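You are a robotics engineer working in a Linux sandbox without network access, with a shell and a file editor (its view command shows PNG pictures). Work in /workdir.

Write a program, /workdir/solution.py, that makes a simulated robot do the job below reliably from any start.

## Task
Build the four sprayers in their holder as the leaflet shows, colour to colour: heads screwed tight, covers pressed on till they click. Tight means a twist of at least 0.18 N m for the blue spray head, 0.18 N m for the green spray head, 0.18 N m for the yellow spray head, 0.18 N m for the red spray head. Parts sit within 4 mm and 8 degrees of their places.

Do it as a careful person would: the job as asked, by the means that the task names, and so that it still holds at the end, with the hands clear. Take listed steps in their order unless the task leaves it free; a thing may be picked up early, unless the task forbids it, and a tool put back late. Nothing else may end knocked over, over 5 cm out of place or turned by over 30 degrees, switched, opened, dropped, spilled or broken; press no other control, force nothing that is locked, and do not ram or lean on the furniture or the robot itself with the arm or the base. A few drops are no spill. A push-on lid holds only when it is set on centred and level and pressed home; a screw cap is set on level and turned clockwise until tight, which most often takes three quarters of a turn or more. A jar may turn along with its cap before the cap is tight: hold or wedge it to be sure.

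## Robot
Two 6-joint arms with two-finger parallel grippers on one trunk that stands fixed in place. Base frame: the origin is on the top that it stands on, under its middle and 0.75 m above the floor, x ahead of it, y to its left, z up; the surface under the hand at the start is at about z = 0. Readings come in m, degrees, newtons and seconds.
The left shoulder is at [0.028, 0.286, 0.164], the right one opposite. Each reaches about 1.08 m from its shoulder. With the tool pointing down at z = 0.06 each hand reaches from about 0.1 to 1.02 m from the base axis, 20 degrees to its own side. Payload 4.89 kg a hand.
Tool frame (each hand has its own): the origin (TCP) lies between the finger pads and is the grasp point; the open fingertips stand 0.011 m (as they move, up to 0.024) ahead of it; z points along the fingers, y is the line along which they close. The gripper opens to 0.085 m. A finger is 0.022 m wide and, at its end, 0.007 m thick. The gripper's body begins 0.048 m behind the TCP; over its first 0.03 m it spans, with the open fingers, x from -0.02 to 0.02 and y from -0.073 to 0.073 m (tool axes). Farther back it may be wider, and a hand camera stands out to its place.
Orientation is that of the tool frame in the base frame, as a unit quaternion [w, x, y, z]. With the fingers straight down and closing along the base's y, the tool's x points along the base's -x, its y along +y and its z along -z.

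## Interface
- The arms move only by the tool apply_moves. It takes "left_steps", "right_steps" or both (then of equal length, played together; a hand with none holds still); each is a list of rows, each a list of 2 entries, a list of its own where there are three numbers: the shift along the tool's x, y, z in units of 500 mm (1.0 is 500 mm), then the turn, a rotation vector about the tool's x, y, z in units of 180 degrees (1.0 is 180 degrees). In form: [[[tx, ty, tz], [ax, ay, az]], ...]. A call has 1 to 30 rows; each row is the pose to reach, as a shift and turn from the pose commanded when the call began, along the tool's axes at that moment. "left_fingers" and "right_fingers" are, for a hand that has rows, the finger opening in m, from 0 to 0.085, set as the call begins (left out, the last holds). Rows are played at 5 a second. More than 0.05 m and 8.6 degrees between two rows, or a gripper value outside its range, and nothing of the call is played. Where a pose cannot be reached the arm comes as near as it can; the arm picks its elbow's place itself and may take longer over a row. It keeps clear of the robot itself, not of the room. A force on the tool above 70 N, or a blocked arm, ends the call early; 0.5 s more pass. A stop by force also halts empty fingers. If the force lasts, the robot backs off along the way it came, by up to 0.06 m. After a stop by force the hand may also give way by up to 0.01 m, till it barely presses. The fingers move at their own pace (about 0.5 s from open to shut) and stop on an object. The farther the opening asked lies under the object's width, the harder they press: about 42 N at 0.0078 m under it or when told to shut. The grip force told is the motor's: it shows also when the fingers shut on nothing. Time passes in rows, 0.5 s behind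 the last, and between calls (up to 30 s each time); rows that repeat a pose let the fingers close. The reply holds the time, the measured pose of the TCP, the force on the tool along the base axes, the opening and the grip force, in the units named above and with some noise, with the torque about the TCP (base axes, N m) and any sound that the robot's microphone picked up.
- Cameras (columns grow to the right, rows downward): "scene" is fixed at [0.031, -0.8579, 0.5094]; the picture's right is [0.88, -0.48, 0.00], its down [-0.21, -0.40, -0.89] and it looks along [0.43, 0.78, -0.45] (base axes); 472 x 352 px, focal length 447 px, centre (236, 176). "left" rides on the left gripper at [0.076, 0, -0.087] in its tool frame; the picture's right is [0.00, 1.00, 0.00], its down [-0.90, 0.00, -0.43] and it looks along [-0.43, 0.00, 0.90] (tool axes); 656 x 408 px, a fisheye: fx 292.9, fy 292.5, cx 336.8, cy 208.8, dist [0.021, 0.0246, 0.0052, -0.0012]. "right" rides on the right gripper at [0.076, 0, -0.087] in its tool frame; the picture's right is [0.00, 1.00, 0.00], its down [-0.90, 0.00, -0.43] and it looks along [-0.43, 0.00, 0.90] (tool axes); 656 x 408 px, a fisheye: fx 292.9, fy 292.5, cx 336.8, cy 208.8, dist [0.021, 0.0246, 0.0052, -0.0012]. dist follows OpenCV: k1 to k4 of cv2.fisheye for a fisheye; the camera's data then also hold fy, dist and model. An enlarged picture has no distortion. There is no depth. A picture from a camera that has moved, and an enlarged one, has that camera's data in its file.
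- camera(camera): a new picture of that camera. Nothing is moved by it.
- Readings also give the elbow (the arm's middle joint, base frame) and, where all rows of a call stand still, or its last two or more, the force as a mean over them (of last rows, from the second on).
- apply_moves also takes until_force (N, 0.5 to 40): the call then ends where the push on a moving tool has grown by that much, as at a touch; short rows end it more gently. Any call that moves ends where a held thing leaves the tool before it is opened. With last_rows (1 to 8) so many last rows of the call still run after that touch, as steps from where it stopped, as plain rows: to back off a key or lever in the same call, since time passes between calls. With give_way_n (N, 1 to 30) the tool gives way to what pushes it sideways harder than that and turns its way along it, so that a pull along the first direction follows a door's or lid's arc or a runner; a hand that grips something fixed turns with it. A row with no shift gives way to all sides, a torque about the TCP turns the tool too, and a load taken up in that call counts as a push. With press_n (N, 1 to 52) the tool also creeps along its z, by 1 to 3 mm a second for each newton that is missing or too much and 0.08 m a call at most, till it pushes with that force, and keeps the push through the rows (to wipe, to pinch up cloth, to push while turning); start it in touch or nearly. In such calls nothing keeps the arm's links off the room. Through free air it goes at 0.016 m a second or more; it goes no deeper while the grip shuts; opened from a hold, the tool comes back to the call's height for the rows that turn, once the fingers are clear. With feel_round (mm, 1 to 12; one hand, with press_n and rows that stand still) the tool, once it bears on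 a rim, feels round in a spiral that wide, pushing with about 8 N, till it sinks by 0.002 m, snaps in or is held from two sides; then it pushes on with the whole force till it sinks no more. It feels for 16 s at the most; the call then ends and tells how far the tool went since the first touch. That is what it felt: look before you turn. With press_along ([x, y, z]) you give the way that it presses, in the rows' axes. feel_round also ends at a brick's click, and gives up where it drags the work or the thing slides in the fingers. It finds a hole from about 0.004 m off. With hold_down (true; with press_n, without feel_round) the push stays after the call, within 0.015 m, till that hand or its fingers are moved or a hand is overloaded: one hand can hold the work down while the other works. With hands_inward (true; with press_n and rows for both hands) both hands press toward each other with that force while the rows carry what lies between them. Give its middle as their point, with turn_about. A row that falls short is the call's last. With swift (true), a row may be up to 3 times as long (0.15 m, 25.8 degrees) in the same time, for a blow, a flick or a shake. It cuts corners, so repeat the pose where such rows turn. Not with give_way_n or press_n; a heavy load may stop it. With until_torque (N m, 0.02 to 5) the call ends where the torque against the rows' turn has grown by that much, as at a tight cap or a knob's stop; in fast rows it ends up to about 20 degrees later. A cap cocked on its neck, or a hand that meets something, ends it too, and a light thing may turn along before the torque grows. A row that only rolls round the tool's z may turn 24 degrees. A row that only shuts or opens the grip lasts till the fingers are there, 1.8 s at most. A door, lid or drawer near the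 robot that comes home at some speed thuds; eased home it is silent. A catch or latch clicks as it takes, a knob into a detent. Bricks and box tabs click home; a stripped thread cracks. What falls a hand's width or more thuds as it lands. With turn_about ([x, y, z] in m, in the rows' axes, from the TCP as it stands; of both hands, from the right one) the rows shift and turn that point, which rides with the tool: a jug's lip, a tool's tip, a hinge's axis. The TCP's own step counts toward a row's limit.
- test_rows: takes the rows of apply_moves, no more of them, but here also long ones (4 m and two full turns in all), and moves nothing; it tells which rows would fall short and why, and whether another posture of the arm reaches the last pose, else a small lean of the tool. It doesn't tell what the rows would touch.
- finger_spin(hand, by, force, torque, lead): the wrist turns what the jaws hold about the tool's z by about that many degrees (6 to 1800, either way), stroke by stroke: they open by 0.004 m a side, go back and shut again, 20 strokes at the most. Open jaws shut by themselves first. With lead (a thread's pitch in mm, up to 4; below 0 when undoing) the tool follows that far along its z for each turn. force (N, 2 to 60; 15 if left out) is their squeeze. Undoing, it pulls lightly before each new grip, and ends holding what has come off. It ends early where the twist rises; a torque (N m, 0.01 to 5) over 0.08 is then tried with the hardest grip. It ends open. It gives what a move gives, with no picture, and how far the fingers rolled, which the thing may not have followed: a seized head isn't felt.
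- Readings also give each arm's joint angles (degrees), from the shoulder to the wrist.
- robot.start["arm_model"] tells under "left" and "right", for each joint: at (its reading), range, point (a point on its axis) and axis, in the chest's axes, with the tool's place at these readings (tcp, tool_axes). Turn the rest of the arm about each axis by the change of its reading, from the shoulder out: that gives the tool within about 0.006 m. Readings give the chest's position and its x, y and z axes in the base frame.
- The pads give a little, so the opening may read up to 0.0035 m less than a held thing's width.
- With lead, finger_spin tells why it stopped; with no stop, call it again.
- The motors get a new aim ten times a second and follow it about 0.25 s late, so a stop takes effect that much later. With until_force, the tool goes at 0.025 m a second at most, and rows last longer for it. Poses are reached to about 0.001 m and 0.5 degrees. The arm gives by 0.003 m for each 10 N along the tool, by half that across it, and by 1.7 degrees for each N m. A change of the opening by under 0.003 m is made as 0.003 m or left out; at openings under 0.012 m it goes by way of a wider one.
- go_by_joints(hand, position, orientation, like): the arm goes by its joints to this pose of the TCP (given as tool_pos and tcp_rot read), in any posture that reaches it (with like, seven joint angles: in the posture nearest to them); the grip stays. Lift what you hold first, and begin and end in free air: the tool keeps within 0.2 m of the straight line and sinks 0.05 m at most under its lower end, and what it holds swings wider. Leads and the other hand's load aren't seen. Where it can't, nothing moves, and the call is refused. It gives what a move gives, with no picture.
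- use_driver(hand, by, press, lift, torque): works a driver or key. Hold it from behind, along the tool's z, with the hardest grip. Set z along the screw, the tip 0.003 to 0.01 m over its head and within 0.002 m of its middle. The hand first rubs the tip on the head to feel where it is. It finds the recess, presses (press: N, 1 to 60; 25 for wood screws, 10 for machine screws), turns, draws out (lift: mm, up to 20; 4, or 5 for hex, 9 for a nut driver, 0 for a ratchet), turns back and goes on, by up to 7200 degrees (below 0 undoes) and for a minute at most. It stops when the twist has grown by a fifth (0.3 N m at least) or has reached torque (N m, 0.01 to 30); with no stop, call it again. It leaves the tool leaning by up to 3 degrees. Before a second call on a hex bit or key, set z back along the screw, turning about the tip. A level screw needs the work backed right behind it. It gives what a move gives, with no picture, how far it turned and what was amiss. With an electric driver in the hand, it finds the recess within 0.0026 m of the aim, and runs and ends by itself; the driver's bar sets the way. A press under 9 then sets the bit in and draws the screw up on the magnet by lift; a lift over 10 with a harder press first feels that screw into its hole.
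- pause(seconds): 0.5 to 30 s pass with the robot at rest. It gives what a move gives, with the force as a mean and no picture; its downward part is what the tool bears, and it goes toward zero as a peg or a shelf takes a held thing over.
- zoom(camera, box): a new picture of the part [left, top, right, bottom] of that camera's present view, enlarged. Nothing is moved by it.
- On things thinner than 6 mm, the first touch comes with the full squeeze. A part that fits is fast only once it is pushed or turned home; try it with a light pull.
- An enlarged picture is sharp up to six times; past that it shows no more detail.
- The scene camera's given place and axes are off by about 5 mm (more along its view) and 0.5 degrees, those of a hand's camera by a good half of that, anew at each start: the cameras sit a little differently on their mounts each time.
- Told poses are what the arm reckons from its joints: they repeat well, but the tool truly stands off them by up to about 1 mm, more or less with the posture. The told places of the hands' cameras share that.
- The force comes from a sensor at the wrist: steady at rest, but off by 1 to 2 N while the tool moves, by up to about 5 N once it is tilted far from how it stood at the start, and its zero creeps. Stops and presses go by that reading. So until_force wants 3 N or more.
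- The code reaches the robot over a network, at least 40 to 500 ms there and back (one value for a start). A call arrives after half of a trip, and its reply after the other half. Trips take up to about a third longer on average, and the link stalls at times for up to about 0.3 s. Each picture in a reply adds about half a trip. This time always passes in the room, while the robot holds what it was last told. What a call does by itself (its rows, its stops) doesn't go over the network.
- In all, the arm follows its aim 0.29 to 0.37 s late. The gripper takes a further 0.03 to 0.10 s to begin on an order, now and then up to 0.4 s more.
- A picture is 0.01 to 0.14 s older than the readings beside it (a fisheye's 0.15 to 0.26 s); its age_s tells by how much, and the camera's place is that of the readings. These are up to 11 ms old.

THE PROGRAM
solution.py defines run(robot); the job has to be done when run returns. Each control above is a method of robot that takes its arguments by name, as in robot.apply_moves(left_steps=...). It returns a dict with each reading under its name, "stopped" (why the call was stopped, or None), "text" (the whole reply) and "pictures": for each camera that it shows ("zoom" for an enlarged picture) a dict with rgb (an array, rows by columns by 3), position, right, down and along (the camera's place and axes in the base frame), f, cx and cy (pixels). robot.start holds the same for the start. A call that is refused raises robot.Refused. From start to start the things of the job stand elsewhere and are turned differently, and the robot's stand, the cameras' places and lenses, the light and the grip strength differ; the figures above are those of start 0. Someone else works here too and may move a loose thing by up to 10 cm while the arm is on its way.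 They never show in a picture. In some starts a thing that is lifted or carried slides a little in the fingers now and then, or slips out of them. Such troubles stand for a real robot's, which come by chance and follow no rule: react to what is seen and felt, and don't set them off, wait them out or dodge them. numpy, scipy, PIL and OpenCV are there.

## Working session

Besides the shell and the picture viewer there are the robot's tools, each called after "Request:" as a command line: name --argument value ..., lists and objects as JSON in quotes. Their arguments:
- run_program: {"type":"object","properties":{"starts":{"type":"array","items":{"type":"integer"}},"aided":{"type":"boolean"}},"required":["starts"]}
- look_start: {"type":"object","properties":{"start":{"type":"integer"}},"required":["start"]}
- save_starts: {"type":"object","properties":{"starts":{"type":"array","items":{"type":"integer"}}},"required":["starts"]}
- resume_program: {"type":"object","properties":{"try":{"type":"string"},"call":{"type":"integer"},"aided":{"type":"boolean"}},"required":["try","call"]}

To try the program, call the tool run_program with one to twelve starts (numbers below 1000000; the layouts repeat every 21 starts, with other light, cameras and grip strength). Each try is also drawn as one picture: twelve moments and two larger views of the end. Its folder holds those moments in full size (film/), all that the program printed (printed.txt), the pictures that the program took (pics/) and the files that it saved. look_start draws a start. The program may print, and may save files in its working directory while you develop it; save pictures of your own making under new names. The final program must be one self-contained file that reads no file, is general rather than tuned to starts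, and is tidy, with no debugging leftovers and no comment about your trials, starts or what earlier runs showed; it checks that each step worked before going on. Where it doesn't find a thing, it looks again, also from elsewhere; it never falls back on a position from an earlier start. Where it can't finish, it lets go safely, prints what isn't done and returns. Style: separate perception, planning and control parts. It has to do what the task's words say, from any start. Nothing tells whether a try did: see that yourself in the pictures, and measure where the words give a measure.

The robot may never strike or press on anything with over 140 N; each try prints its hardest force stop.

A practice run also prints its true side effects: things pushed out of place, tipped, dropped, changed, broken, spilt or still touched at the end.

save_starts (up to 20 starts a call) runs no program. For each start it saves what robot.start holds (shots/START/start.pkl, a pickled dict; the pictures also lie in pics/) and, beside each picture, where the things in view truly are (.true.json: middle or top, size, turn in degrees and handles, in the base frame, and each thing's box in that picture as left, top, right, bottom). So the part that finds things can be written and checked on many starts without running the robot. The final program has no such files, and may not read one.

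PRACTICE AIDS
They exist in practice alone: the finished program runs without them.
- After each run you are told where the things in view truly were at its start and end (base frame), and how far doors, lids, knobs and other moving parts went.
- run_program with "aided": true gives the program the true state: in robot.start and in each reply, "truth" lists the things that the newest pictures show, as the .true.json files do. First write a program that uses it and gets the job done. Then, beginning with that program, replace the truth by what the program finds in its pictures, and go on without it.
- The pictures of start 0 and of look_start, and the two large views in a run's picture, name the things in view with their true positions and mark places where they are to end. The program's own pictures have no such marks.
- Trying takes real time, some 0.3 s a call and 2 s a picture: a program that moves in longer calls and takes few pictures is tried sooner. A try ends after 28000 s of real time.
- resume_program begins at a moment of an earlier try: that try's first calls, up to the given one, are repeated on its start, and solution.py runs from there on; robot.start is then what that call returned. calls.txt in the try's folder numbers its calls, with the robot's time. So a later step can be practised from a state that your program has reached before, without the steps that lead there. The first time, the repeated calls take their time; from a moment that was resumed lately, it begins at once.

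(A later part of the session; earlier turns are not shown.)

```bash
cd /workdir && cat src/a_geometry.py src/b_shapes.py src/c_models.py
```

```text
"""Builds four colour-coded sprayers in their holder.

The file has four parts: models (what the things and the robot look like),
perception (what the pictures show), planning (where the arms may go) and
control (what the arms do). Lengths are in metres, angles in degrees unless a
name says otherwise, and a pose is a 4 x 4 matrix in the robot's base frame.
"""
import itertools
from collections import namedtuple
from dataclasses import dataclass
from functools import lru_cache

import cv2
import numpy as np
from scipy.sparse.csgraph import dijkstra
from scipy.spatial import ConvexHull
from scipy.spatial.transform import Rotation

cv2.setNumThreads(1)

MM = 0.001
X, Y, Z = np.eye(3)


def unit(v):
    return v / np.maximum(np.linalg.norm(v, axis=-1, keepdims=True), 1e-12)


def shift(x=0.0, y=0.0, z=0.0):
    pose = np.eye(4)
    pose[:3, 3] = x, y, z
    return pose


def turn(axis, degrees):
    pose = np.eye(4)
    pose[:3, :3] = Rotation.from_rotvec(np.asarray(axis, float) * degrees, degrees=True).as_matrix()
    return pose


def inverse(pose):
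    back = np.eye(4)
    back[:3, :3] = pose[:3, :3].T
    back[:3, 3] = -pose[:3, :3].T @ pose[:3, 3]
    return back


def carry(pose, points):
    return np.asarray(points) @ pose[:3, :3].T + pose[:3, 3]


def rotation_vector(pose):
    return Rotation.from_matrix(pose[:3, :3]).as_rotvec(degrees=True)


def squared(pose):
    """A pose without the rounding errors that have gathered in its axes."""
    return shift(*pose[:3, 3]) @ turn(rotation_vector(pose), 1)


def angle_between(a, b):
    return float(np.degrees(np.arccos(np.clip(unit(a) @ unit(b), -1, 1))))


def heading(pose):
    return float(np.degrees(np.arctan2(pose[1, 0], pose[0, 0])))


def wrapped(degrees, period=360):
    return (degrees + period / 2) % period - period / 2


def nudged(pose, step):
    """The pose after a shift (step[:3]) and a turn in radians (step[3:]) in its own axes."""
    return pose @ shift(*step[:3]) @ turn(step[3:], np.degrees(1))


def adjoint(pose):
    """Turns a small step (see nudged) of a frame at this pose into the same step of the outer frame."""
    rotation = pose[:3, :3]
    return np.block([[rotation, np.cross(pose[:3, 3], rotation.T).T], [np.zeros((3, 3)), rotation]])


def pointing_down(x, y, z, yaw=0.0):
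    """A tool pose with the fingers straight down and the camera looking toward the given heading."""
    return shift(x, y, z) @ turn(Z, yaw) @ np.diag([-1.0, 1, -1, 1])


def between(a, b, share):
    """The pose a share of the way along the straight move from a to b."""
    step = inverse(a) @ b
    return a @ shift(*step[:3, 3] * share) @ turn(rotation_vector(step), share)


def separation(a, b):
    """Distance and angle between two poses."""
    step = inverse(a) @ b
    return float(np.linalg.norm(step[:3, 3])), float(np.linalg.norm(rotation_vector(step)))


def straight(a, b, step, swing=8.0):
    """Poses along the straight move from a to b, at most step and swing apart, without a."""
    distance, angle = separation(a, b)
    count = int(max(distance / step, angle / swing)) + 1
    return [between(a, b, (k + 1) / count) for k in range(count)]


# ======================================================================
# Models
# ======================================================================

COLOURS = ("blue", "green", "yellow", "red")
OWN, WHITE, BLACK, GREY, CLEAR, PRINT = "own colour", "white", "black", "grey", "clear", "print"


def slab(x, y, z, bevel=0.0):
    """Corner points of a box with the given extents in mm and bevelled edges."""
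    low, high = np.array([x, y, z], float).T
    signs = np.array(list(itertools.product((-1, 1), repeat=3)))
    inner = (low + high) / 2 + signs * ((high - low) / 2 - bevel)
    return np.concatenate([inner + signs * axis * bevel for axis in (X, Y, Z)]) * MM


def spindle(*profile, at=(0, 0), sides=32):
    """Points of a round body from (radius, height) pairs in mm."""
    a = np.linspace(0, 2 * np.pi, sides, endpoint=False)
    return np.concatenate([np.c_[at[0] + r * np.cos(a), at[1] + r * np.sin(a), np.full(sides, z)]
                           for r, z in profile]) * MM


def rounded(length, width, radius, z):
    """Points of an upright prism with rounded corners, in mm."""
    a = np.radians([90 * k + step for k in range(4) for step in np.linspace(0, 90, 6)])
    centres = np.repeat([[1, 1], [-1, 1], [-1, -1], [1, -1]], 6, axis=0) * [length / 2 - radius, width / 2 - radius]
    outline = centres + radius * np.c_[np.cos(a), np.sin(a)]
    return np.concatenate([np.c_[outline, np.full(len(a), height)] for height in z]) * MM


class Hull:
    """The planes and edges of the convex hull of some points.

    An edge has its two ends and the normals of its two faces, each as long as that face is wide.
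    """

    def __init__(self, points):
        hull = ConvexHull(points)
        self.corners = points[hull.vertices]
        self.planes = np.unique(hull.equations.round(6), axis=0)
        edges = [(*np.delete(hull.simplices[face], k), face, other)
                 for face, others in enumerate(hull.neighbors) for k, other in enumerate(others)
                 if face < other and hull.equations[face, :3] @ hull.equations[other, :3] < 0.99999]
        start, end, face, other = np.array(edges).T
        offsets, normals = self.corners - points[start, None], []
        for normal in hull.equations[face, :3], hull.equations[other, :3]:
            on_face = np.abs(np.einsum("ecj,ej->ec", offsets, normal)) < 1e-6
            across = np.einsum("ecj,ej->ec", offsets, np.cross(normal, unit(points[end] - points[start])))
            normals.append(normal * (np.abs(across) * on_face).max(1, keepdims=True))
        self.edges = points[start], points[end], *normals

    def span(self, origin, rays):
        """Where rays enter and leave the hull, and the plane through which they enter."""
        rate = rays @ self.planes[:, :3].T
        rate[np.abs(rate) < 1e-12] = 1e-12
        reach = -(self.planes[:, :3] @ origin + self.planes[:, 3]) / rate
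        entries = np.where(rate < 0, reach, -np.inf)
        return entries.max(1), np.where(rate > 0, reach, np.inf).min(1), entries.argmax(1)


class Solid:
    """A convex body of one tone. It may have a convex hole, or be a sleeve without top and bottom."""

    def __init__(self, points, tone, hole=None, sleeve=False, corner=0.0):
        self.hull, self.tone, self.sleeve = Hull(points), tone, sleeve
        self.hole = None if hole is None else Hull(hole)
        low, high = points.min(0), points.max(0)
        self.centre, self.half = (low + high) / 2, (high - low) / 2
        self.corner = min(corner * MM, *self.half[:2])

    def edges(self):
        start, end, one, other = self.hull.edges
        if self.sleeve:
            one, other = (np.where(np.abs(unit(n)[:, 2:]) > 0.9, 0, n) for n in (one, other))
        if self.hole is None:
            return start, end, one, other
        a, b, *normals = self.hole.edges
        rim = (np.abs(a[:, 2] - b[:, 2]) < 1e-6) & (np.abs(a[:, 2] - self.centre[2]) > self.half[2] - 1e-5)
        normals = [np.where(np.abs(unit(n)[:, 2:]) > 0.9, n, -n) for n in normals]
        return tuple(np.concatenate([outer, inner[rim]]) for outer, inner in zip((start, end, one, other), (a, b, *normals)))

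    def depth(self, origin, rays):
        enter, leave, plane = self.hull.span(origin, rays)
        if self.hole is not None:
            hole_in, hole_out, _ = self.hole.span(origin, rays)
            enter = np.where((hole_in < enter + 1e-5) & (enter < hole_out), hole_out + 1e-5, enter)
        hit = (enter < leave) & (enter > 0)
        if self.sleeve:
            hit &= np.abs(self.hull.planes[plane, 2]) < 0.9
        return np.where(hit, enter, np.inf)


class Shape:
    """A thing made of solids, with sample points along all its edges."""

    def __init__(self, *solids, spacing=1.5 * MM):
        self.solids = solids
        self.opaque = [solid for solid in solids if solid.tone != CLEAR]
        self.corners = np.concatenate([solid.hull.corners for solid in solids])
        self.centre = (self.corners.min(0) + self.corners.max(0)) / 2
        self.radius = np.linalg.norm(self.corners - self.centre, axis=1).max()
        self.tones = np.array([solid.tone for solid in self.opaque] + [""])
        self.glossy = np.array([solid.tone == OWN and not solid.sleeve for solid in self.opaque])
        samples = []
        for index, solid in enumerate(self.opaque):
            start, end, one, other = solid.edges()
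            length = np.linalg.norm(end - start, axis=1)
            count = np.maximum(1, np.round(length / spacing)).astype(int)
            edge = np.repeat(np.arange(len(count)), count)
            share = np.concatenate([(np.arange(n) + 0.5) / n for n in count])[:, None]
            samples.append((start[edge] + share * (end - start)[edge], unit(end - start)[edge], one[edge],
                            other[edge], (length / count)[edge], np.full(len(edge), index)))
        self.points, self.tangents, self.one, self.other, self.lengths, self.owners = map(np.concatenate, zip(*samples))

    def blocks(self, origin, points):
        """Which of some points lie behind the shape or within it."""
        distance = np.linalg.norm(points - origin, axis=1)
        rays = (points - origin) / distance[:, None]
        hidden = np.linalg.norm(np.cross(self.centre - origin, rays), axis=1) < self.radius
        if hidden.any():
            hidden[hidden] = np.min([solid.depth(origin, rays[hidden]) for solid in self.solids], axis=0) < distance[hidden] + MM
        return hidden

    def cast(self, origin, rays):
        """Depth of the first hit along each ray and the index of the solid that is hit (-1 for none)."""
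        depths = np.array([solid.depth(origin, rays) for solid in self.opaque])
        depth = depths.min(0)
        return depth, np.where(np.isfinite(depth), depths.argmin(0), -1)


def upright_round(tone, *profile, hole=None, at=(0, 0)):
    return Solid(spindle(*profile, at=at), tone, hole=hole and spindle(*hole), corner=99)


# A place at which the fingers can close on a part: the middle between the two contacts (mm, in the
# part's axes), the closing axis, the width there (mm), how far past that middle the fingertips may
# go (mm, best first), and a cost that ranks it among the part's other pinches.
Pinch = namedtuple("Pinch", "point axis width depths cost")


@dataclass(eq=False)
class Kind:
    """A kind of thing. A part's origin is the middle of its foot, and z is up when it is fitted."""
    name: str
    shape: Shape
    tones: tuple = (OWN,)     # the tones by which it is seen
    period: float = 360       # it looks the same after this turn about z
    rests: tuple = (-Z,)      # directions that can point down when it lies about
    pinches: tuple = ()
    seat: float = 0.0         # height of its origin above the table once it is fitted
    bears: float = 0.0        # how far above its seat it comes to rest before it is turned or pressed
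    entry: float = 0.0        # how far above its seat it catches if it is off centre
    play: float = 0.0         # it goes on from at least one point of a grid this fine
    rise: float = 0.06        # how far above its seat it is clear of everything that it enters
    slant: float = 60         # how far the tool may lean when it is fitted


POCKET_PITCH = 109.6 * MM
HOLDER = Kind("holder", Shape(
    Solid(slab((-213, 213), (-39, 39), (0, 38.7)), GREY),
    Solid(slab((-233, 233), (-12, 12), (0, 9)), GREY),
    *(Solid(slab((-30, 30), (-37, -27.7), (38.7, 39)) + (k - 1.5) * POCKET_PITCH * X, colour)
      for k, colour in enumerate(COLOURS))), tones=COLOURS)
RACK = Kind("tube rack", Shape(
    Solid(slab((-129, 129), (-24, 24), (0, 8)), GREY),
    *(upright_round(GREY, (8.5, 8), (8.5, 58), at=(68.3 * (k - 1.5), 0)) for k in range(4)), spacing=3 * MM),
    tones=(GREY,), period=180)
STAND = Kind("head stand", Shape(
    Solid(slab((-129, 129), (-39.3, 39.3), (0, 8)), GREY),
    *(Solid(rounded(27, 47, 13, (8, 24)) + 68.3 * (k - 1.5) * MM * X, CLEAR, corner=13) for k in range(4)), spacing=3 * MM),
    tones=(GREY,), period=180)

# The leaflet leans back from the middle of its foot. Its dark print and its blank paper are given as
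# lines on the sheet: from and to across it, and the height, in mm.
LEAFLET_LEAN = turn(Y, 30)
LEAFLET = Kind("leaflet", Shape(Solid(carry(LEAFLET_LEAN, slab((0, 3), (-208, 208), (0, 302))), WHITE), spacing=0.05))
LEAFLET_INK = ((-195, 195, 283), (-195, 195, 291), (-190, -115, 204), (12, 88, 70), (12, 88, 62), (112, 192, 62))
LEAFLET_PAPER = ((-190, 190, 232), (-190, 190, 150), (-190, -115, 178), (12, 190, 110), (112, 192, 82), (12, 190, 30))

BOTTLE = Kind("bottle", Shape(
    Solid(rounded(56.2, 44.2, 13, (47, 96)), OWN, sleeve=True, corner=13),
    Solid(rounded(56, 44, 13, (0, 110)), CLEAR, corner=13),
    Solid(rounded(44, 38, 15, (110, 118)), CLEAR, corner=15),
    upright_round(CLEAR, (13.7, 118), (13.7, 146))),
    period=180, rests=(-Z, -Y, -X), seat=0.006, entry=0.033, play=2.5 * MM,
    pinches=(Pinch((0, 0, 92), Y, 44, (9, 2), 0), Pinch((0, 0, 92), X, 56, (9, 2), 0.6),
             Pinch((0, 0, 132), Y, 27, (9,), 3), Pinch((0, 0, 132), X, 27, (9,), 3),
             Pinch((0, 0, 132), unit(X + Y), 27, (9,), 3), Pinch((0, 0, 132), unit(X - Y), 27, (9,), 3)))
RING = Kind("neck ring", Shape(upright_round(OWN, (20.7, 0), (20.7, 11), hole=((14.65, 0), (14.65, 11)))),
            period=0, seat=0.122, entry=0.03, play=1.2 * MM,
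            pinches=(Pinch((0, 0, 5.5), Y, 41.4, (2.5, 0, -2), 0),))
TUBE = Kind("dip tube", Shape(
    upright_round(WHITE, (2.4, 0), (2.4, 126)),
    upright_round(WHITE, (2.4, 126), (8, 136.5)),
    upright_round(BLACK, (12.7, 136.5), (12.7, 139)),
    upright_round(WHITE, (6, 139), (6, 151))),
    tones=(BLACK,), period=0, rests=(-Z, unit(-X - 0.075 * Z)), seat=0.016, entry=0.136, play=7 * MM, rise=0.16,
    pinches=(Pinch((0, 0, 146), Y, 12, (3.5, 0), 0),))
HEAD = Kind("spray head", Shape(
    upright_round(OWN, (17.5, 0), (17.5, 18.8), (17.1, 22.2)),
    upright_round(OWN, (12.25, 22.2), (12.25, 33.6)),
    Solid(np.r_[slab((-22.7, 31.1), (-10.75, 10.75), (33.6, 33.7)), slab((-27.6, 35.9), (-12, 12), (46.4, 46.5))], OWN),
    Solid(slab((26.3, 34.4), (-6, 6), (20, 33.6)), WHITE),
    Solid(np.r_[slab((26.3, 34.4), (-6, 6), (20, 20.1)), slab((39, 43), (-6.75, 6.75), (4, 4.1))], WHITE),
    Solid(slab((-15.5, 23.65), (-7.85, 7.85), (46.5, 57.3), 0.8), WHITE),
    Solid(slab((36, 50.4), (-7.85, 7.85), (35, 50.2), 0.8), WHITE)),
    rests=(-Z, unit(Y + 0.18 * Z), unit(-Y + 0.18 * Z), Z, unit(-X - 0.22 * Z), unit(X - 0.24 * Z)),
    seat=0.134, bears=5.5 * MM, entry=0.0195, play=1.2 * MM, slant=5,
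    pinches=(Pinch((0, 0, 40), Y, 24, (7, 4), 0), Pinch((11.4, 0, 44), X, 78, (8, 5, 2), 4)))
COVER = Kind("pump cover", Shape(Solid(slab((-30.4, 30.4), (-13.1, 13.1), (0, 15.5), 1.2), OWN)),
             period=180, rests=(-Z, -Y), seat=0.181, bears=1.3 * MM, entry=0.01, play=2 * MM, rise=0.05, slant=20,
             pinches=(Pinch((0, 0, 8), Y, 26.2, (5, 2), 0), Pinch((0, 0, 8), X, 60.8, (5, 2), 2)))
STEPS = (BOTTLE, RING, TUBE, HEAD, COVER)


@dataclass(eq=False)
class Thing:
    kind: Kind
    colour: str = ""
    pose: np.ndarray = None   # None while its place is not known
    fitted: bool = False
    last_pose: np.ndarray = None

    def forget(self):
        self.last_pose, self.pose, self.fitted = self.pose, None, False

    def __str__(self):
        return f"{self.colour} {self.kind.name}".strip()

    @property
    def tones(self):
        return tuple(self.colour if tone == OWN else tone for tone in self.kind.tones)

    @property
    def corners(self):
        return carry(self.pose, self.kind.shape.corners)

    @property
    def centre(self):
        return carry(self.last_pose if self.pose is None else self.pose, self.kind.shape.centre)


def resting(shape, down, yaw=0.0, level=0.0):
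    """The pose of a shape that lies with the given direction down, its centre above the origin."""
    axis = np.cross(down, -Z)
    pose = turn(Z, yaw) @ turn(unit(axis) if axis.any() else X, angle_between(down, -Z))
    centre = carry(pose, shape.centre)
    return shift(-centre[0], -centre[1], level - carry(pose, shape.corners)[:, 2].min()) @ pose


def balls(start, end, count, radius):
    """A row of spheres (x, y, z, radius) from start to end."""
    centres = np.linspace(start, end, count, axis=-2)
    return np.concatenate([centres, np.full((*centres.shape[:-1], 1), radius)], -1)


def finger_joint(opening):
    """Where the joint behind a finger pad stands in the tool's y and z, in mm."""
    swing = opening / MM / 2 - 5.7
    return np.array([0, 13.2 + swing, np.sqrt(57.5 ** 2 - swing ** 2) - 77.5])


def fingertip(opening):
    """How far the fingertips stand ahead of the TCP."""
    return (finger_joint(opening)[2] + 44.5) * MM


@lru_cache(maxsize=None)
def hand_spheres(opening):
    """The gripper and its camera as spheres in the tool frame."""
    half, tip, joint = opening / MM / 2, fingertip(opening) / MM, finger_joint(opening)
    knuckle = joint + [0, 18, -6.5]
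    root = np.array([0, 55.2, -63.5]) + np.array([0, 6.9, -23.8]) * opening / 0.085
    finger = np.concatenate(
        [balls((x, half + 3.75, tip - 3.75), (x, half + 3.75, tip - 33.75), 5, 3.75) for x in (-7.25, 0, 7.25)]
        + [balls((0, half + 7.5, tip - 12.5), (0, half + 7.5, tip - 36), 4, 7.5), balls(knuckle, root, 4, 10)]
        + [balls(joint + x * X, knuckle + x * X, 2, 7.5) for x in (-7, 7)]
        + [balls(joint + x * X, (x, 13.2, -77.5), 5, 6.5) for x in (-12, 12)])
    body = np.concatenate([
        balls((0, -10, -69.5), (0, 10, -69.5), 2, 20), balls((0, -28, -92), (0, 28, -92), 2, 28),
        balls((0, 0, -112), (0, 0, -150), 2, 40), balls((-40, 0, -104), (79, 0, -103), 4, 27)])
    return np.concatenate([finger, finger * [1, -1, 1, 1], body]) * MM


def carry_spheres(poses, spheres):
    """Spheres carried by one pose or by an array of poses."""
    centres = spheres[:, :3] @ np.swapaxes(poses[..., :3, :3], -1, -2) + poses[..., None, :3, 3]
    return np.concatenate([centres, np.broadcast_to(spheres[:, 3:], (*centres.shape[:-1], 1))], -1)


class Linkage:
    """One six-joint arm, elbow up. The left one is the mirror image of the right one."""

    UPPER, FORE, OFFSET, WRIST, TOOL = 0.425, 0.392, 0.134, 0.1, 0.242
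    LOW, HIGH = np.array([-130, -60, 12, -60, 18, -172]), np.array([160, 105, 156, 265, 162, 172])

    def __init__(self, side, start):
        self.side = side
        self.mirror = np.array([1, 1 if side == "right" else -1, 1])
        self.shoulder = np.add(start["chest position"], start["arm_model"][side]["point"][0]) * self.mirror

    @property
    def column(self):
        """The part of the arm that never moves, as a sphere."""
        return np.r_[self.shoulder * self.mirror, 0.085]

    def strain(self, joints):
        """A cost that grows where the arm is folded, stretched or near the end of a joint's travel."""
        margin = np.minimum(joints - self.LOW, self.HIGH - joints)
        return (np.maximum(1 - margin / [15, 20, 30, 20, 25, 15], 0) ** 2).sum(-1) * 2

    def _frames(self, joints):
        pan, lift, bend, pitch, yaw, roll = np.moveaxis(np.radians(joints), -1, 0)[..., None]
        out, across = np.cos(pan) * X + np.sin(pan) * Y, np.cos(pan) * Y - np.sin(pan) * X
        elbow = self.shoulder + self.UPPER * (np.sin(lift) * out + np.cos(lift) * Z)
        cuff = elbow + self.FORE * (np.sin(lift + bend) * out + np.cos(lift + bend) * Z)
        link = np.cos(lift + bend - pitch) * out - np.sin(lift + bend - pitch) * Z
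        z = np.cos(yaw) * across + np.sin(yaw) * np.cross(across, link)
        x = -np.cos(roll) * link - np.sin(roll) * np.cross(z, link)
        return across, elbow, cuff, link, cuff + self.OFFSET * across + self.WRIST * link, x, z

    def pose(self, joints):
        """The tool's pose at the given joint angles (any leading dimensions)."""
        *_, wrist, x, z = self._frames(joints)
        x, z, point = x * self.mirror, z * self.mirror, (wrist + self.TOOL * z) * self.mirror
        top = np.stack([x, np.cross(z, x), z, point], -1)
        return np.concatenate([top, np.broadcast_to([0, 0, 0, 1], (*top.shape[:-2], 1, 4))], -2)

    def solve(self, poses):
        """Joint angles for tool poses; NaN where a pose is out of reach."""
        x, z, point = (np.asarray(poses)[..., :3, k] * self.mirror for k in (0, 2, 3))
        wrist = point - self.TOOL * z - self.shoulder
        with np.errstate(invalid="ignore"):
            radius = np.hypot(wrist[..., 0], wrist[..., 1])
            pan = np.arctan2(wrist[..., 1], wrist[..., 0]) - np.arcsin(self.OFFSET / radius)
            pan = (pan + 0.9 * np.pi) % (2 * np.pi) - 0.9 * np.pi
            out = np.cos(pan)[..., None] * X + np.sin(pan)[..., None] * Y
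            across = np.cross(Z, out)
            link = unit(np.cross(z, across))
            cuff = wrist - self.OFFSET * across - self.WRIST * link
            reach, height = (cuff * out).sum(-1), cuff[..., 2]
            bend = np.arccos((reach ** 2 + height ** 2 - self.UPPER ** 2 - self.FORE ** 2) / (2 * self.UPPER * self.FORE))
            lift = np.arctan2(reach, height) - np.arctan2(self.FORE * np.sin(bend), self.UPPER + self.FORE * np.cos(bend))
            pitch = lift + bend + np.arctan2(link[..., 2], (link * out).sum(-1))
            roll = np.arctan2(-(x * np.cross(z, link)).sum(-1), -(x * link).sum(-1))
            joints = np.degrees(np.stack([pan, lift, bend, pitch, np.arccos((z * across).sum(-1)), roll], -1))
            valid = np.all((joints > self.LOW) & (joints < self.HIGH), -1) & (radius > 0.19)
        return np.where(valid[..., None], joints, np.nan)

    def spheres(self, joints):
        """The shoulder and upper arm, the forearm, and the wrist, each as spheres."""
        across, elbow, cuff, link, wrist, _, z = self._frames(joints)
        shoulder = self.shoulder + 0 * elbow
        upper = [balls(shoulder - 0.1 * Z, shoulder, 3, 0.066), balls(shoulder + 0.05 * across, shoulder + 0.15 * across, 3, 0.066),
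                 balls(shoulder + 0.138 * across, elbow + 0.138 * across, 10, 0.058)]
        fore = [balls(elbow + 0.15 * across, elbow, 4, 0.066), balls(elbow + 0.007 * across, cuff + 0.007 * across, 10, 0.048)]
        hand = [balls(cuff - 0.01 * across, cuff + self.OFFSET * across, 4, 0.048),
                balls(cuff + self.OFFSET * across - 0.02 * link, wrist, 4, 0.048), balls(wrist - 0.02 * z, wrist + 0.08 * z, 3, 0.046)]
        return [np.concatenate(part, -2) * [*self.mirror, 1] for part in (upper, fore, hand)]

    def all_spheres(self, joints, opening):
        return np.concatenate([*self.spheres(joints), carry_spheres(self.pose(joints), hand_spheres(opening))], -2)
```

```bash
cd /workdir && cat src/d_vision.py src/e_fit.py
```

```text
# ======================================================================
# Perception
# ======================================================================

TABLE_TINT = np.array([0.10, 0.02, -0.12])
TONE_RAMPS = {"red": (0.20, 0.40), "green": (0.04, 0.20), "blue": (0.12, 0.30), "yellow": (0.30, 0.60),
              BLACK: (0.45, 0.9), GREY: (0.25, 0.55)}


def log_colour(rgb):
    return np.log(np.asarray(rgb, np.float32) + 12)


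class Lens:
    """What is learnt about one hand camera: its true place on the mount and how it shows the table."""

    def __init__(self):
        self.correction = np.eye(4)
        self.table = None


class View:
    """One picture with its camera."""

    def __init__(self, picture, lens, robot_spheres):
        self.lens = lens
        self.rgb = np.asarray(picture["rgb"], np.uint8)
        self.focal = np.array([picture["f"], picture.get("fy", picture["f"])])
        self.middle = np.array([picture["cx"], picture["cy"]])
        self.distortion = picture["dist"] if picture.get("model") == "fisheye" else None
        self.told = shift(*picture["position"])
        self.told[:3, :3] = Rotation.from_matrix(np.array([picture[k] for k in ("right", "down", "along")]).T).as_matrix()
        self.maps = {}
        self.open = self._uncovered(robot_spheres)

    def _uncovered(self, spheres):
        """The pixels that no part of the robot covers."""
        sight = spheres[:, :3] - self.pose[:3, 3]
        ahead = sight @ self.pose[:3, 2] > spheres[:, 3] + 0.01
        spheres, sight = spheres[ahead], unit(sight[ahead])
        one = unit(np.cross(sight, self.pose[:3, 0]))
        angles = np.linspace(0, 2 * np.pi, 12, endpoint=False)[:, None, None]
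        rims = spheres[:, :3] + (1.2 * spheres[:, 3:] + 1.2 * MM) * (np.cos(angles) * one + np.sin(angles) * np.cross(sight, one))
        mask = np.ones(self.rgb.shape[:2], np.uint8)
        for rim in np.swapaxes(self.project(rims), 0, 1):
            cv2.fillConvexPoly(mask, np.clip(rim, -5000, 5000).astype(np.int32), 0)
        return mask.astype(bool)

    @property
    def pose(self):
        return self.told @ self.lens.correction

    def project(self, points):
        """Pixels at which points of the base frame show."""
        local = carry(inverse(self.pose), points)
        across, depth = local[..., :2], local[..., 2:]
        if self.distortion is None:
            return self.middle + self.focal * across / np.maximum(depth, 1e-4)
        radius = np.maximum(np.linalg.norm(across, axis=-1, keepdims=True), 1e-9)
        theta = np.arctan2(radius, depth)
        bent = theta * np.polyval([*self.distortion[::-1], 1], theta ** 2)
        return self.middle + self.focal * across * bent / radius

    def rays(self, pixels):
        """Directions in the base frame along which pixels look."""
        across = (np.asarray(pixels, float) - self.middle) / self.focal
        depth = np.ones_like(across[..., :1])
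        if self.distortion is not None:
            bent = theta = np.maximum(np.linalg.norm(across, axis=-1, keepdims=True), 1e-9)
            for _ in range(6):
                theta = bent / np.polyval([*self.distortion[::-1], 1], theta ** 2)
            across, depth = across * np.sin(theta) / bent, np.cos(theta)
        return unit(np.concatenate([across, depth], -1)) @ self.pose[:3, :3].T

    def on_level(self, pixels, height):
        """Points at the given height that pixels show."""
        rays, origin = self.rays(pixels), self.pose[:3, 3]
        return origin + rays * (height - origin[2]) / np.minimum(rays[..., 2:], -1e-3)

    def faces(self, point):
        return (point - self.pose[:3, 3]) @ self.pose[:3, 2] > 0.05

    def shows(self, pixels, margin=3):
        size = np.array(self.rgb.shape[1::-1])
        column, row = np.moveaxis(np.clip(pixels, 0, size - 1).astype(int), -1, 0)
        return np.all((pixels >= margin) & (pixels < size - 1 - margin), axis=-1) & self.open[row, column]

    def strength(self, tone):
        """How strongly each pixel has a tone, judged against the table's colour."""
        if tone not in self.maps:
            relative = log_colour(cv2.GaussianBlur(self.rgb, (0, 0), 0.6)) - self.lens.table
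            r, g, b = np.moveaxis(relative + TABLE_TINT, -1, 0)
            if tone == "red":
                value = r - g - 0.4 * np.maximum(g - b, 0)
            elif tone == "green":
                value = g - np.maximum(r, b)
            elif tone == "blue":
                value = b - np.maximum(r, g)
            elif tone == "yellow":
                value = np.minimum(r, g) - b - 1.5 * np.maximum(np.abs(r - g - 0.15) - 0.17, 0)
            elif tone == BLACK:
                value = -relative.max(-1)
            elif tone == WHITE:
                value = np.minimum(r, b)
            elif tone == PRINT:
                value = cv2.GaussianBlur(cv2.morphologyEx(g, cv2.MORPH_BLACKHAT, np.ones((31, 31))), (0, 0), 2.5)
            else:
                value = np.minimum(b - r + 0.22, 0.3) * 2 - relative[..., 1] * 0.3
            self.maps[tone] = value.astype(np.float32)
        return self.maps[tone]

    def sample(self, tone, pixels):
        pixels = pixels.astype(np.float32)
        return cv2.remap(self.strength(tone), pixels[..., 0], pixels[..., 1], cv2.INTER_LINEAR,
                         borderMode=cv2.BORDER_REPLICATE)

    def mask(self, tone):
        return (membership(tone, self.strength(tone)) > 0.5) & self.open


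def patches(mask, least=12, core=None):
    """The middle and the area of each connected patch of a mask that has some pixels in the core."""
    count, labels, stats, middles = cv2.connectedComponentsWithStats(mask.astype(np.uint8))
    areas = stats[:, cv2.CC_STAT_AREA]
    cores = areas if core is None else np.bincount(labels[core], minlength=count)
    return [(middles[k], areas[k]) for k in range(1, count) if areas[k] >= least and cores[k] >= 0.2 * areas[k]]


def membership(tone, strength):
    low, high = TONE_RAMPS[tone]
    return np.clip((strength - low) / (high - low), 0, 1)


class Outline:
    """The borders of a tone that a shape at a pose should show in a view.

    A glossy face that is seen at a flat angle mirrors the table instead of showing its colour, so its
    border may lie anywhere across it: that is the border's slack.
    """

    def __init__(self, view, shape, pose, tone, others=(), most=220):
        self.view, self.tone = view, tone
        eye = carry(inverse(pose), view.pose[:3, 3])
        sight = unit(shape.points - eye)
        one, other = (-np.einsum("ij,ij->i", normal, sight) for normal in (shape.one, shape.other))
        index = np.flatnonzero((one > 0) != (other > 0))
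        index = index[view.shows(view.project(carry(pose, shape.points[index])), 5)]
        if len(index) > most:
            run = np.cumsum(shape.lengths[index])
            index = index[np.unique(np.searchsorted(run, np.linspace(0, run[-1], most + 2)[1:-1]))]
        points, own = shape.points[index], shape.owners[index]
        distance = np.linalg.norm(points - eye, axis=1)
        side = unit(np.cross(shape.tangents[index], sight[index]))
        wanted = np.isin(shape.tones, (tone, OWN) if tone in COLOURS else (tone,))
        (depth_a, solid_a), (depth_b, solid_b) = (shape.cast(eye, unit(points + k * MM * side - eye)) for k in (-0.5, 0.5))
        keep = (wanted[solid_a] != wanted[solid_b]) & ((solid_a == own) | (solid_b == own))
        keep &= np.minimum(depth_a, depth_b) > distance - 6 * MM
        side *= np.where(wanted[solid_a], 1, -1)[:, None]
        inside = points - side * (2.5 * distance / view.focal[0])[:, None]
        keep[keep] = wanted[shape.cast(eye, unit(inside[keep] - eye))[1]]
        for thing in others:
            relative = inverse(thing.pose) @ pose
            for offset in (-MM, MM):
                keep[keep] = ~thing.kind.shape.blocks(carry(relative, eye), carry(relative, (points + offset * side)[keep]))
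        index = index[keep]
        self.points, self.tangents, self.outward = points[keep], shape.tangents[index], side[keep]
        shown = np.maximum(one, other)[index]
        width = np.linalg.norm(np.where((one > 0)[:, None], shape.one, shape.other)[index], axis=1)
        self.slack = shown * (shape.glossy[own[keep]] & (shown > MM) & (shown < 0.6 * width))

    def match(self, pose, reach):
        """Looks across each border, up to reach, for the step in the picture. Sets found, target and normal."""
        view = self.view
        pixels = view.project(carry(pose, self.points))
        along = unit(view.project(carry(pose, self.points + 0.1 * MM * self.tangents)) - pixels)
        outward = view.project(carry(pose, self.points + 0.1 * MM * self.outward)) - pixels
        self.normal = along[:, ::-1] * [1, -1]
        rate = np.einsum("ij,ij->i", self.normal, outward) / (0.1 * MM)
        self.normal *= np.where(rate < 0, -1, 1)[:, None]
        self.scale = np.maximum(np.abs(rate), 1.0)
        self.found, self.target = np.zeros(len(pixels), bool), pixels
        if not len(pixels):
            return self
        span = int(np.clip((reach + self.slack.max() / 2) * np.median(self.scale), 3, 90))
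        pixels = pixels - self.normal * (self.slack * self.scale / 2)[:, None]
        offsets = np.arange(-span - 4, span + 5)
        line = pixels[:, None] + offsets[:, None] * self.normal[:, None]
        profile = sum(view.sample(self.tone, line + k * along[:, None]) for k in (-1, 0, 1)) / 3
        member = membership(self.tone, profile)
        count = 2 * span + 1
        step = sum(member[:, 4 - k:4 - k + count] - member[:, 4 + k:4 + k + count] for k in (1, 2, 3)) / 3
        best = (step * (1 - 0.5 * np.abs(offsets[4:-4]) / span)).argmax(1)
        rows = np.arange(len(best))
        window = profile[rows[:, None], best[:, None] + np.arange(9)]
        inner, outer = window[:, :3].max(1, keepdims=True), window[:, 7:].mean(1, keepdims=True)
        inner = np.minimum(inner, outer + 0.9)
        share = np.clip((window - outer) / np.maximum(inner - outer, 1e-3), 0, 1)
        share[:, :2] = 1
        place = offsets[best] + np.clip(2 * share - 0.5, 0, 1).sum(1) - 0.5
        self.target = pixels + place[:, None] * self.normal
        self.found = (step[rows, best] > 0.3) & view.shows(self.target)
        return self

    def errors(self, pose):
        """How far each matched step lies outside its border (or inside its slack), in m."""
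        pixels = self.view.project(carry(pose, self.points))
        errors = np.einsum("ij,ij->i", self.normal, self.target - pixels) / self.scale
        return errors - np.clip(errors, -self.slack, 0)

    def slopes(self, pose):
        """How the borders move outward with a step of the pose (see nudged)."""
        pixels = self.view.project(carry(pose, self.points))
        moved = self.view.project(carry(pose, self.points + 1e-5 * np.eye(3)[:, None])) - pixels
        linear = np.einsum("kij,ij->ik", moved, self.normal) / (1e-5 * self.scale[:, None])
        return np.c_[linear, np.cross(self.points, linear)]


def tukey(errors, width):
    return np.clip(1 - (errors / width) ** 2, 0, 1) ** 2


def in_line(thing, pose, view, others):
    """The other things that may stand between a view's camera and a thing at a pose."""
    shape, eye = thing.kind.shape, view.pose[:3, 3]
    sight = unit(carry(pose, shape.centre) - eye)
    return [other for other in others if other is not thing and other.pose is not None
            and np.linalg.norm(np.cross(other.centre - eye, sight)) < other.kind.shape.radius + shape.radius]


def outlines_of(thing, pose, views, others, reach):
    """The thing's outlines at a pose, matched to the pictures."""
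    outlines = [Outline(view, thing.kind.shape, pose, tone, in_line(thing, pose, view, others)).match(pose, reach)
                for view in views for tone in thing.tones]
    return [outline for outline in outlines if len(outline.points)]


def evidence(outline, pose, reach):
    """Slopes and errors of an outline's matches, scaled by how far they can be trusted."""
    errors = outline.errors(pose)
    noise = 0.15 * MM + 0.5 / outline.scale
    weights = (outline.found & (errors != 0)) * tukey(errors, reach + 2 * noise) * min(1, 40 / len(errors))
    trust = np.sqrt(weights) / noise
    return outline.slopes(pose) * trust[:, None], errors * trust


def agreement(outline, pose):
    """How many points of an outline the picture bears out."""
    return int((outline.found & (np.abs(outline.errors(pose)) < 0.7 * MM + 1 / outline.scale)).sum())


def leeway(shifts, turns):
    """How far a fit may be expected to move a pose: shifts in mm and turns in degrees."""
    return np.r_[np.multiply(shifts, MM), np.radians(turns)]


ON_SEAT = leeway((2, 2, 0.01), (0.01, 0.01, 3))   # of a part that is fitted

Fit = namedtuple("Fit", "pose agreed expected")


def fit(thing, pose, views, others, pivot, spread, reaches):
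    """Fits a thing's outline to the pictures by moving it, within the spread, in the axes of the pivot."""
    first, moved, outlines = pose, np.zeros(6), []
    for reach in np.multiply(reaches, MM):
        outlines = outlines_of(thing, pose, views, others, reach)
        for narrowing in (1.5, 0.8, 0.5) if outlines else ():
            slopes, errors = map(np.concatenate, zip(*(evidence(o, pose, narrowing * reach) for o in outlines)))
            slopes = slopes @ adjoint(inverse(pose) @ nudged(pivot, moved))
            moved += np.linalg.solve(slopes.T @ slopes + np.diag(spread ** -2), slopes.T @ errors - moved / spread ** 2)
            pose = nudged(pivot, moved) @ inverse(pivot) @ first
    agreed, expected = np.zeros((2, len(views)), int)
    for outline in outlines:
        agreed[views.index(outline.view)] += agreement(outline, pose)
        expected[views.index(outline.view)] += len(outline.points)
    return Fit(pose, agreed, expected)


def table_colour(views):
    """The usual colour of the middle of the table in some views of one camera."""
    grid = np.stack(np.meshgrid(np.linspace(0.1, 0.42, 30), np.linspace(-0.4, 0.4, 60), 0), -1).reshape(-1, 3)
    samples = []
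    for view in views:
        pixels = view.project(grid)
        column, row = pixels[view.shows(pixels)].astype(int).T
        samples.append(log_colour(view.rgb[row, column]))
    samples = np.concatenate(samples)
    return np.median(samples[samples[:, 1] > np.percentile(samples[:, 1], 40)], axis=0)


def spot_holder(views):
    """A rough pose of the holder from patches that lie as its colour strips do, or None."""
    guesses = []
    for view in views:
        marks = [(k, view.on_level(middle, 0.039)) for k, colour in enumerate(COLOURS)
                 for middle, _ in patches(view.mask(colour), 100)]
        for (i, a), (j, b) in itertools.combinations(marks, 2):
            if i < j and abs(np.linalg.norm(b - a) - (j - i) * POCKET_PITCH) < 6 * MM:
                pose = shift(*a) @ turn(Z, np.degrees(np.arctan2(*(b - a)[1::-1])))
                guesses.append(pose @ shift(*-HOLDER.shape.solids[2 + i].centre))
    ends = np.array([carry(pose, [0.2 * X, -0.2 * X]) for pose in guesses])
    votes = [(np.linalg.norm(ends - pair, axis=2).max(1) < 0.015).sum() for pair in ends]
    return guesses[np.argmax(votes)] if max(votes, default=0) >= 5 else None


def calibrate(lens, views, holder, others=()):
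    """Finds how a camera truly sits on its hand, together with the holder's pose, from the colour strips."""
    spread = np.r_[leeway((4, 4, 4), (0.6, 0.6, 0.6)), leeway((50, 50, 0.01), (0.001, 0.001, 10))]
    for reach in np.array([9, 6, 3, 1.5, 1.5]) * MM:
        outlines = outlines_of(holder, holder.pose, views, others, reach)
        for narrowing in (1.5, 0.8, 0.5):
            rows, errors = [], []
            for outline in outlines:
                slopes, error = evidence(outline, holder.pose, narrowing * reach)
                rows.append(np.c_[-slopes @ adjoint(inverse(holder.pose) @ outline.view.pose), slopes])
                errors.append(error)
            rows, errors = np.concatenate(rows), np.concatenate(errors)
            moved = np.r_[lens.correction[:3, 3], np.radians(rotation_vector(lens.correction)), np.zeros(6)]
            step = np.linalg.solve(rows.T @ rows + np.diag(spread ** -2), rows.T @ errors - moved / spread ** 2)
            lens.correction, holder.pose = nudged(lens.correction, step[:6]), nudged(holder.pose, step[6:])
    return sum(agreement(outline, holder.pose) for outline in outlines) / sum(len(outline.points) for outline in outlines)
```

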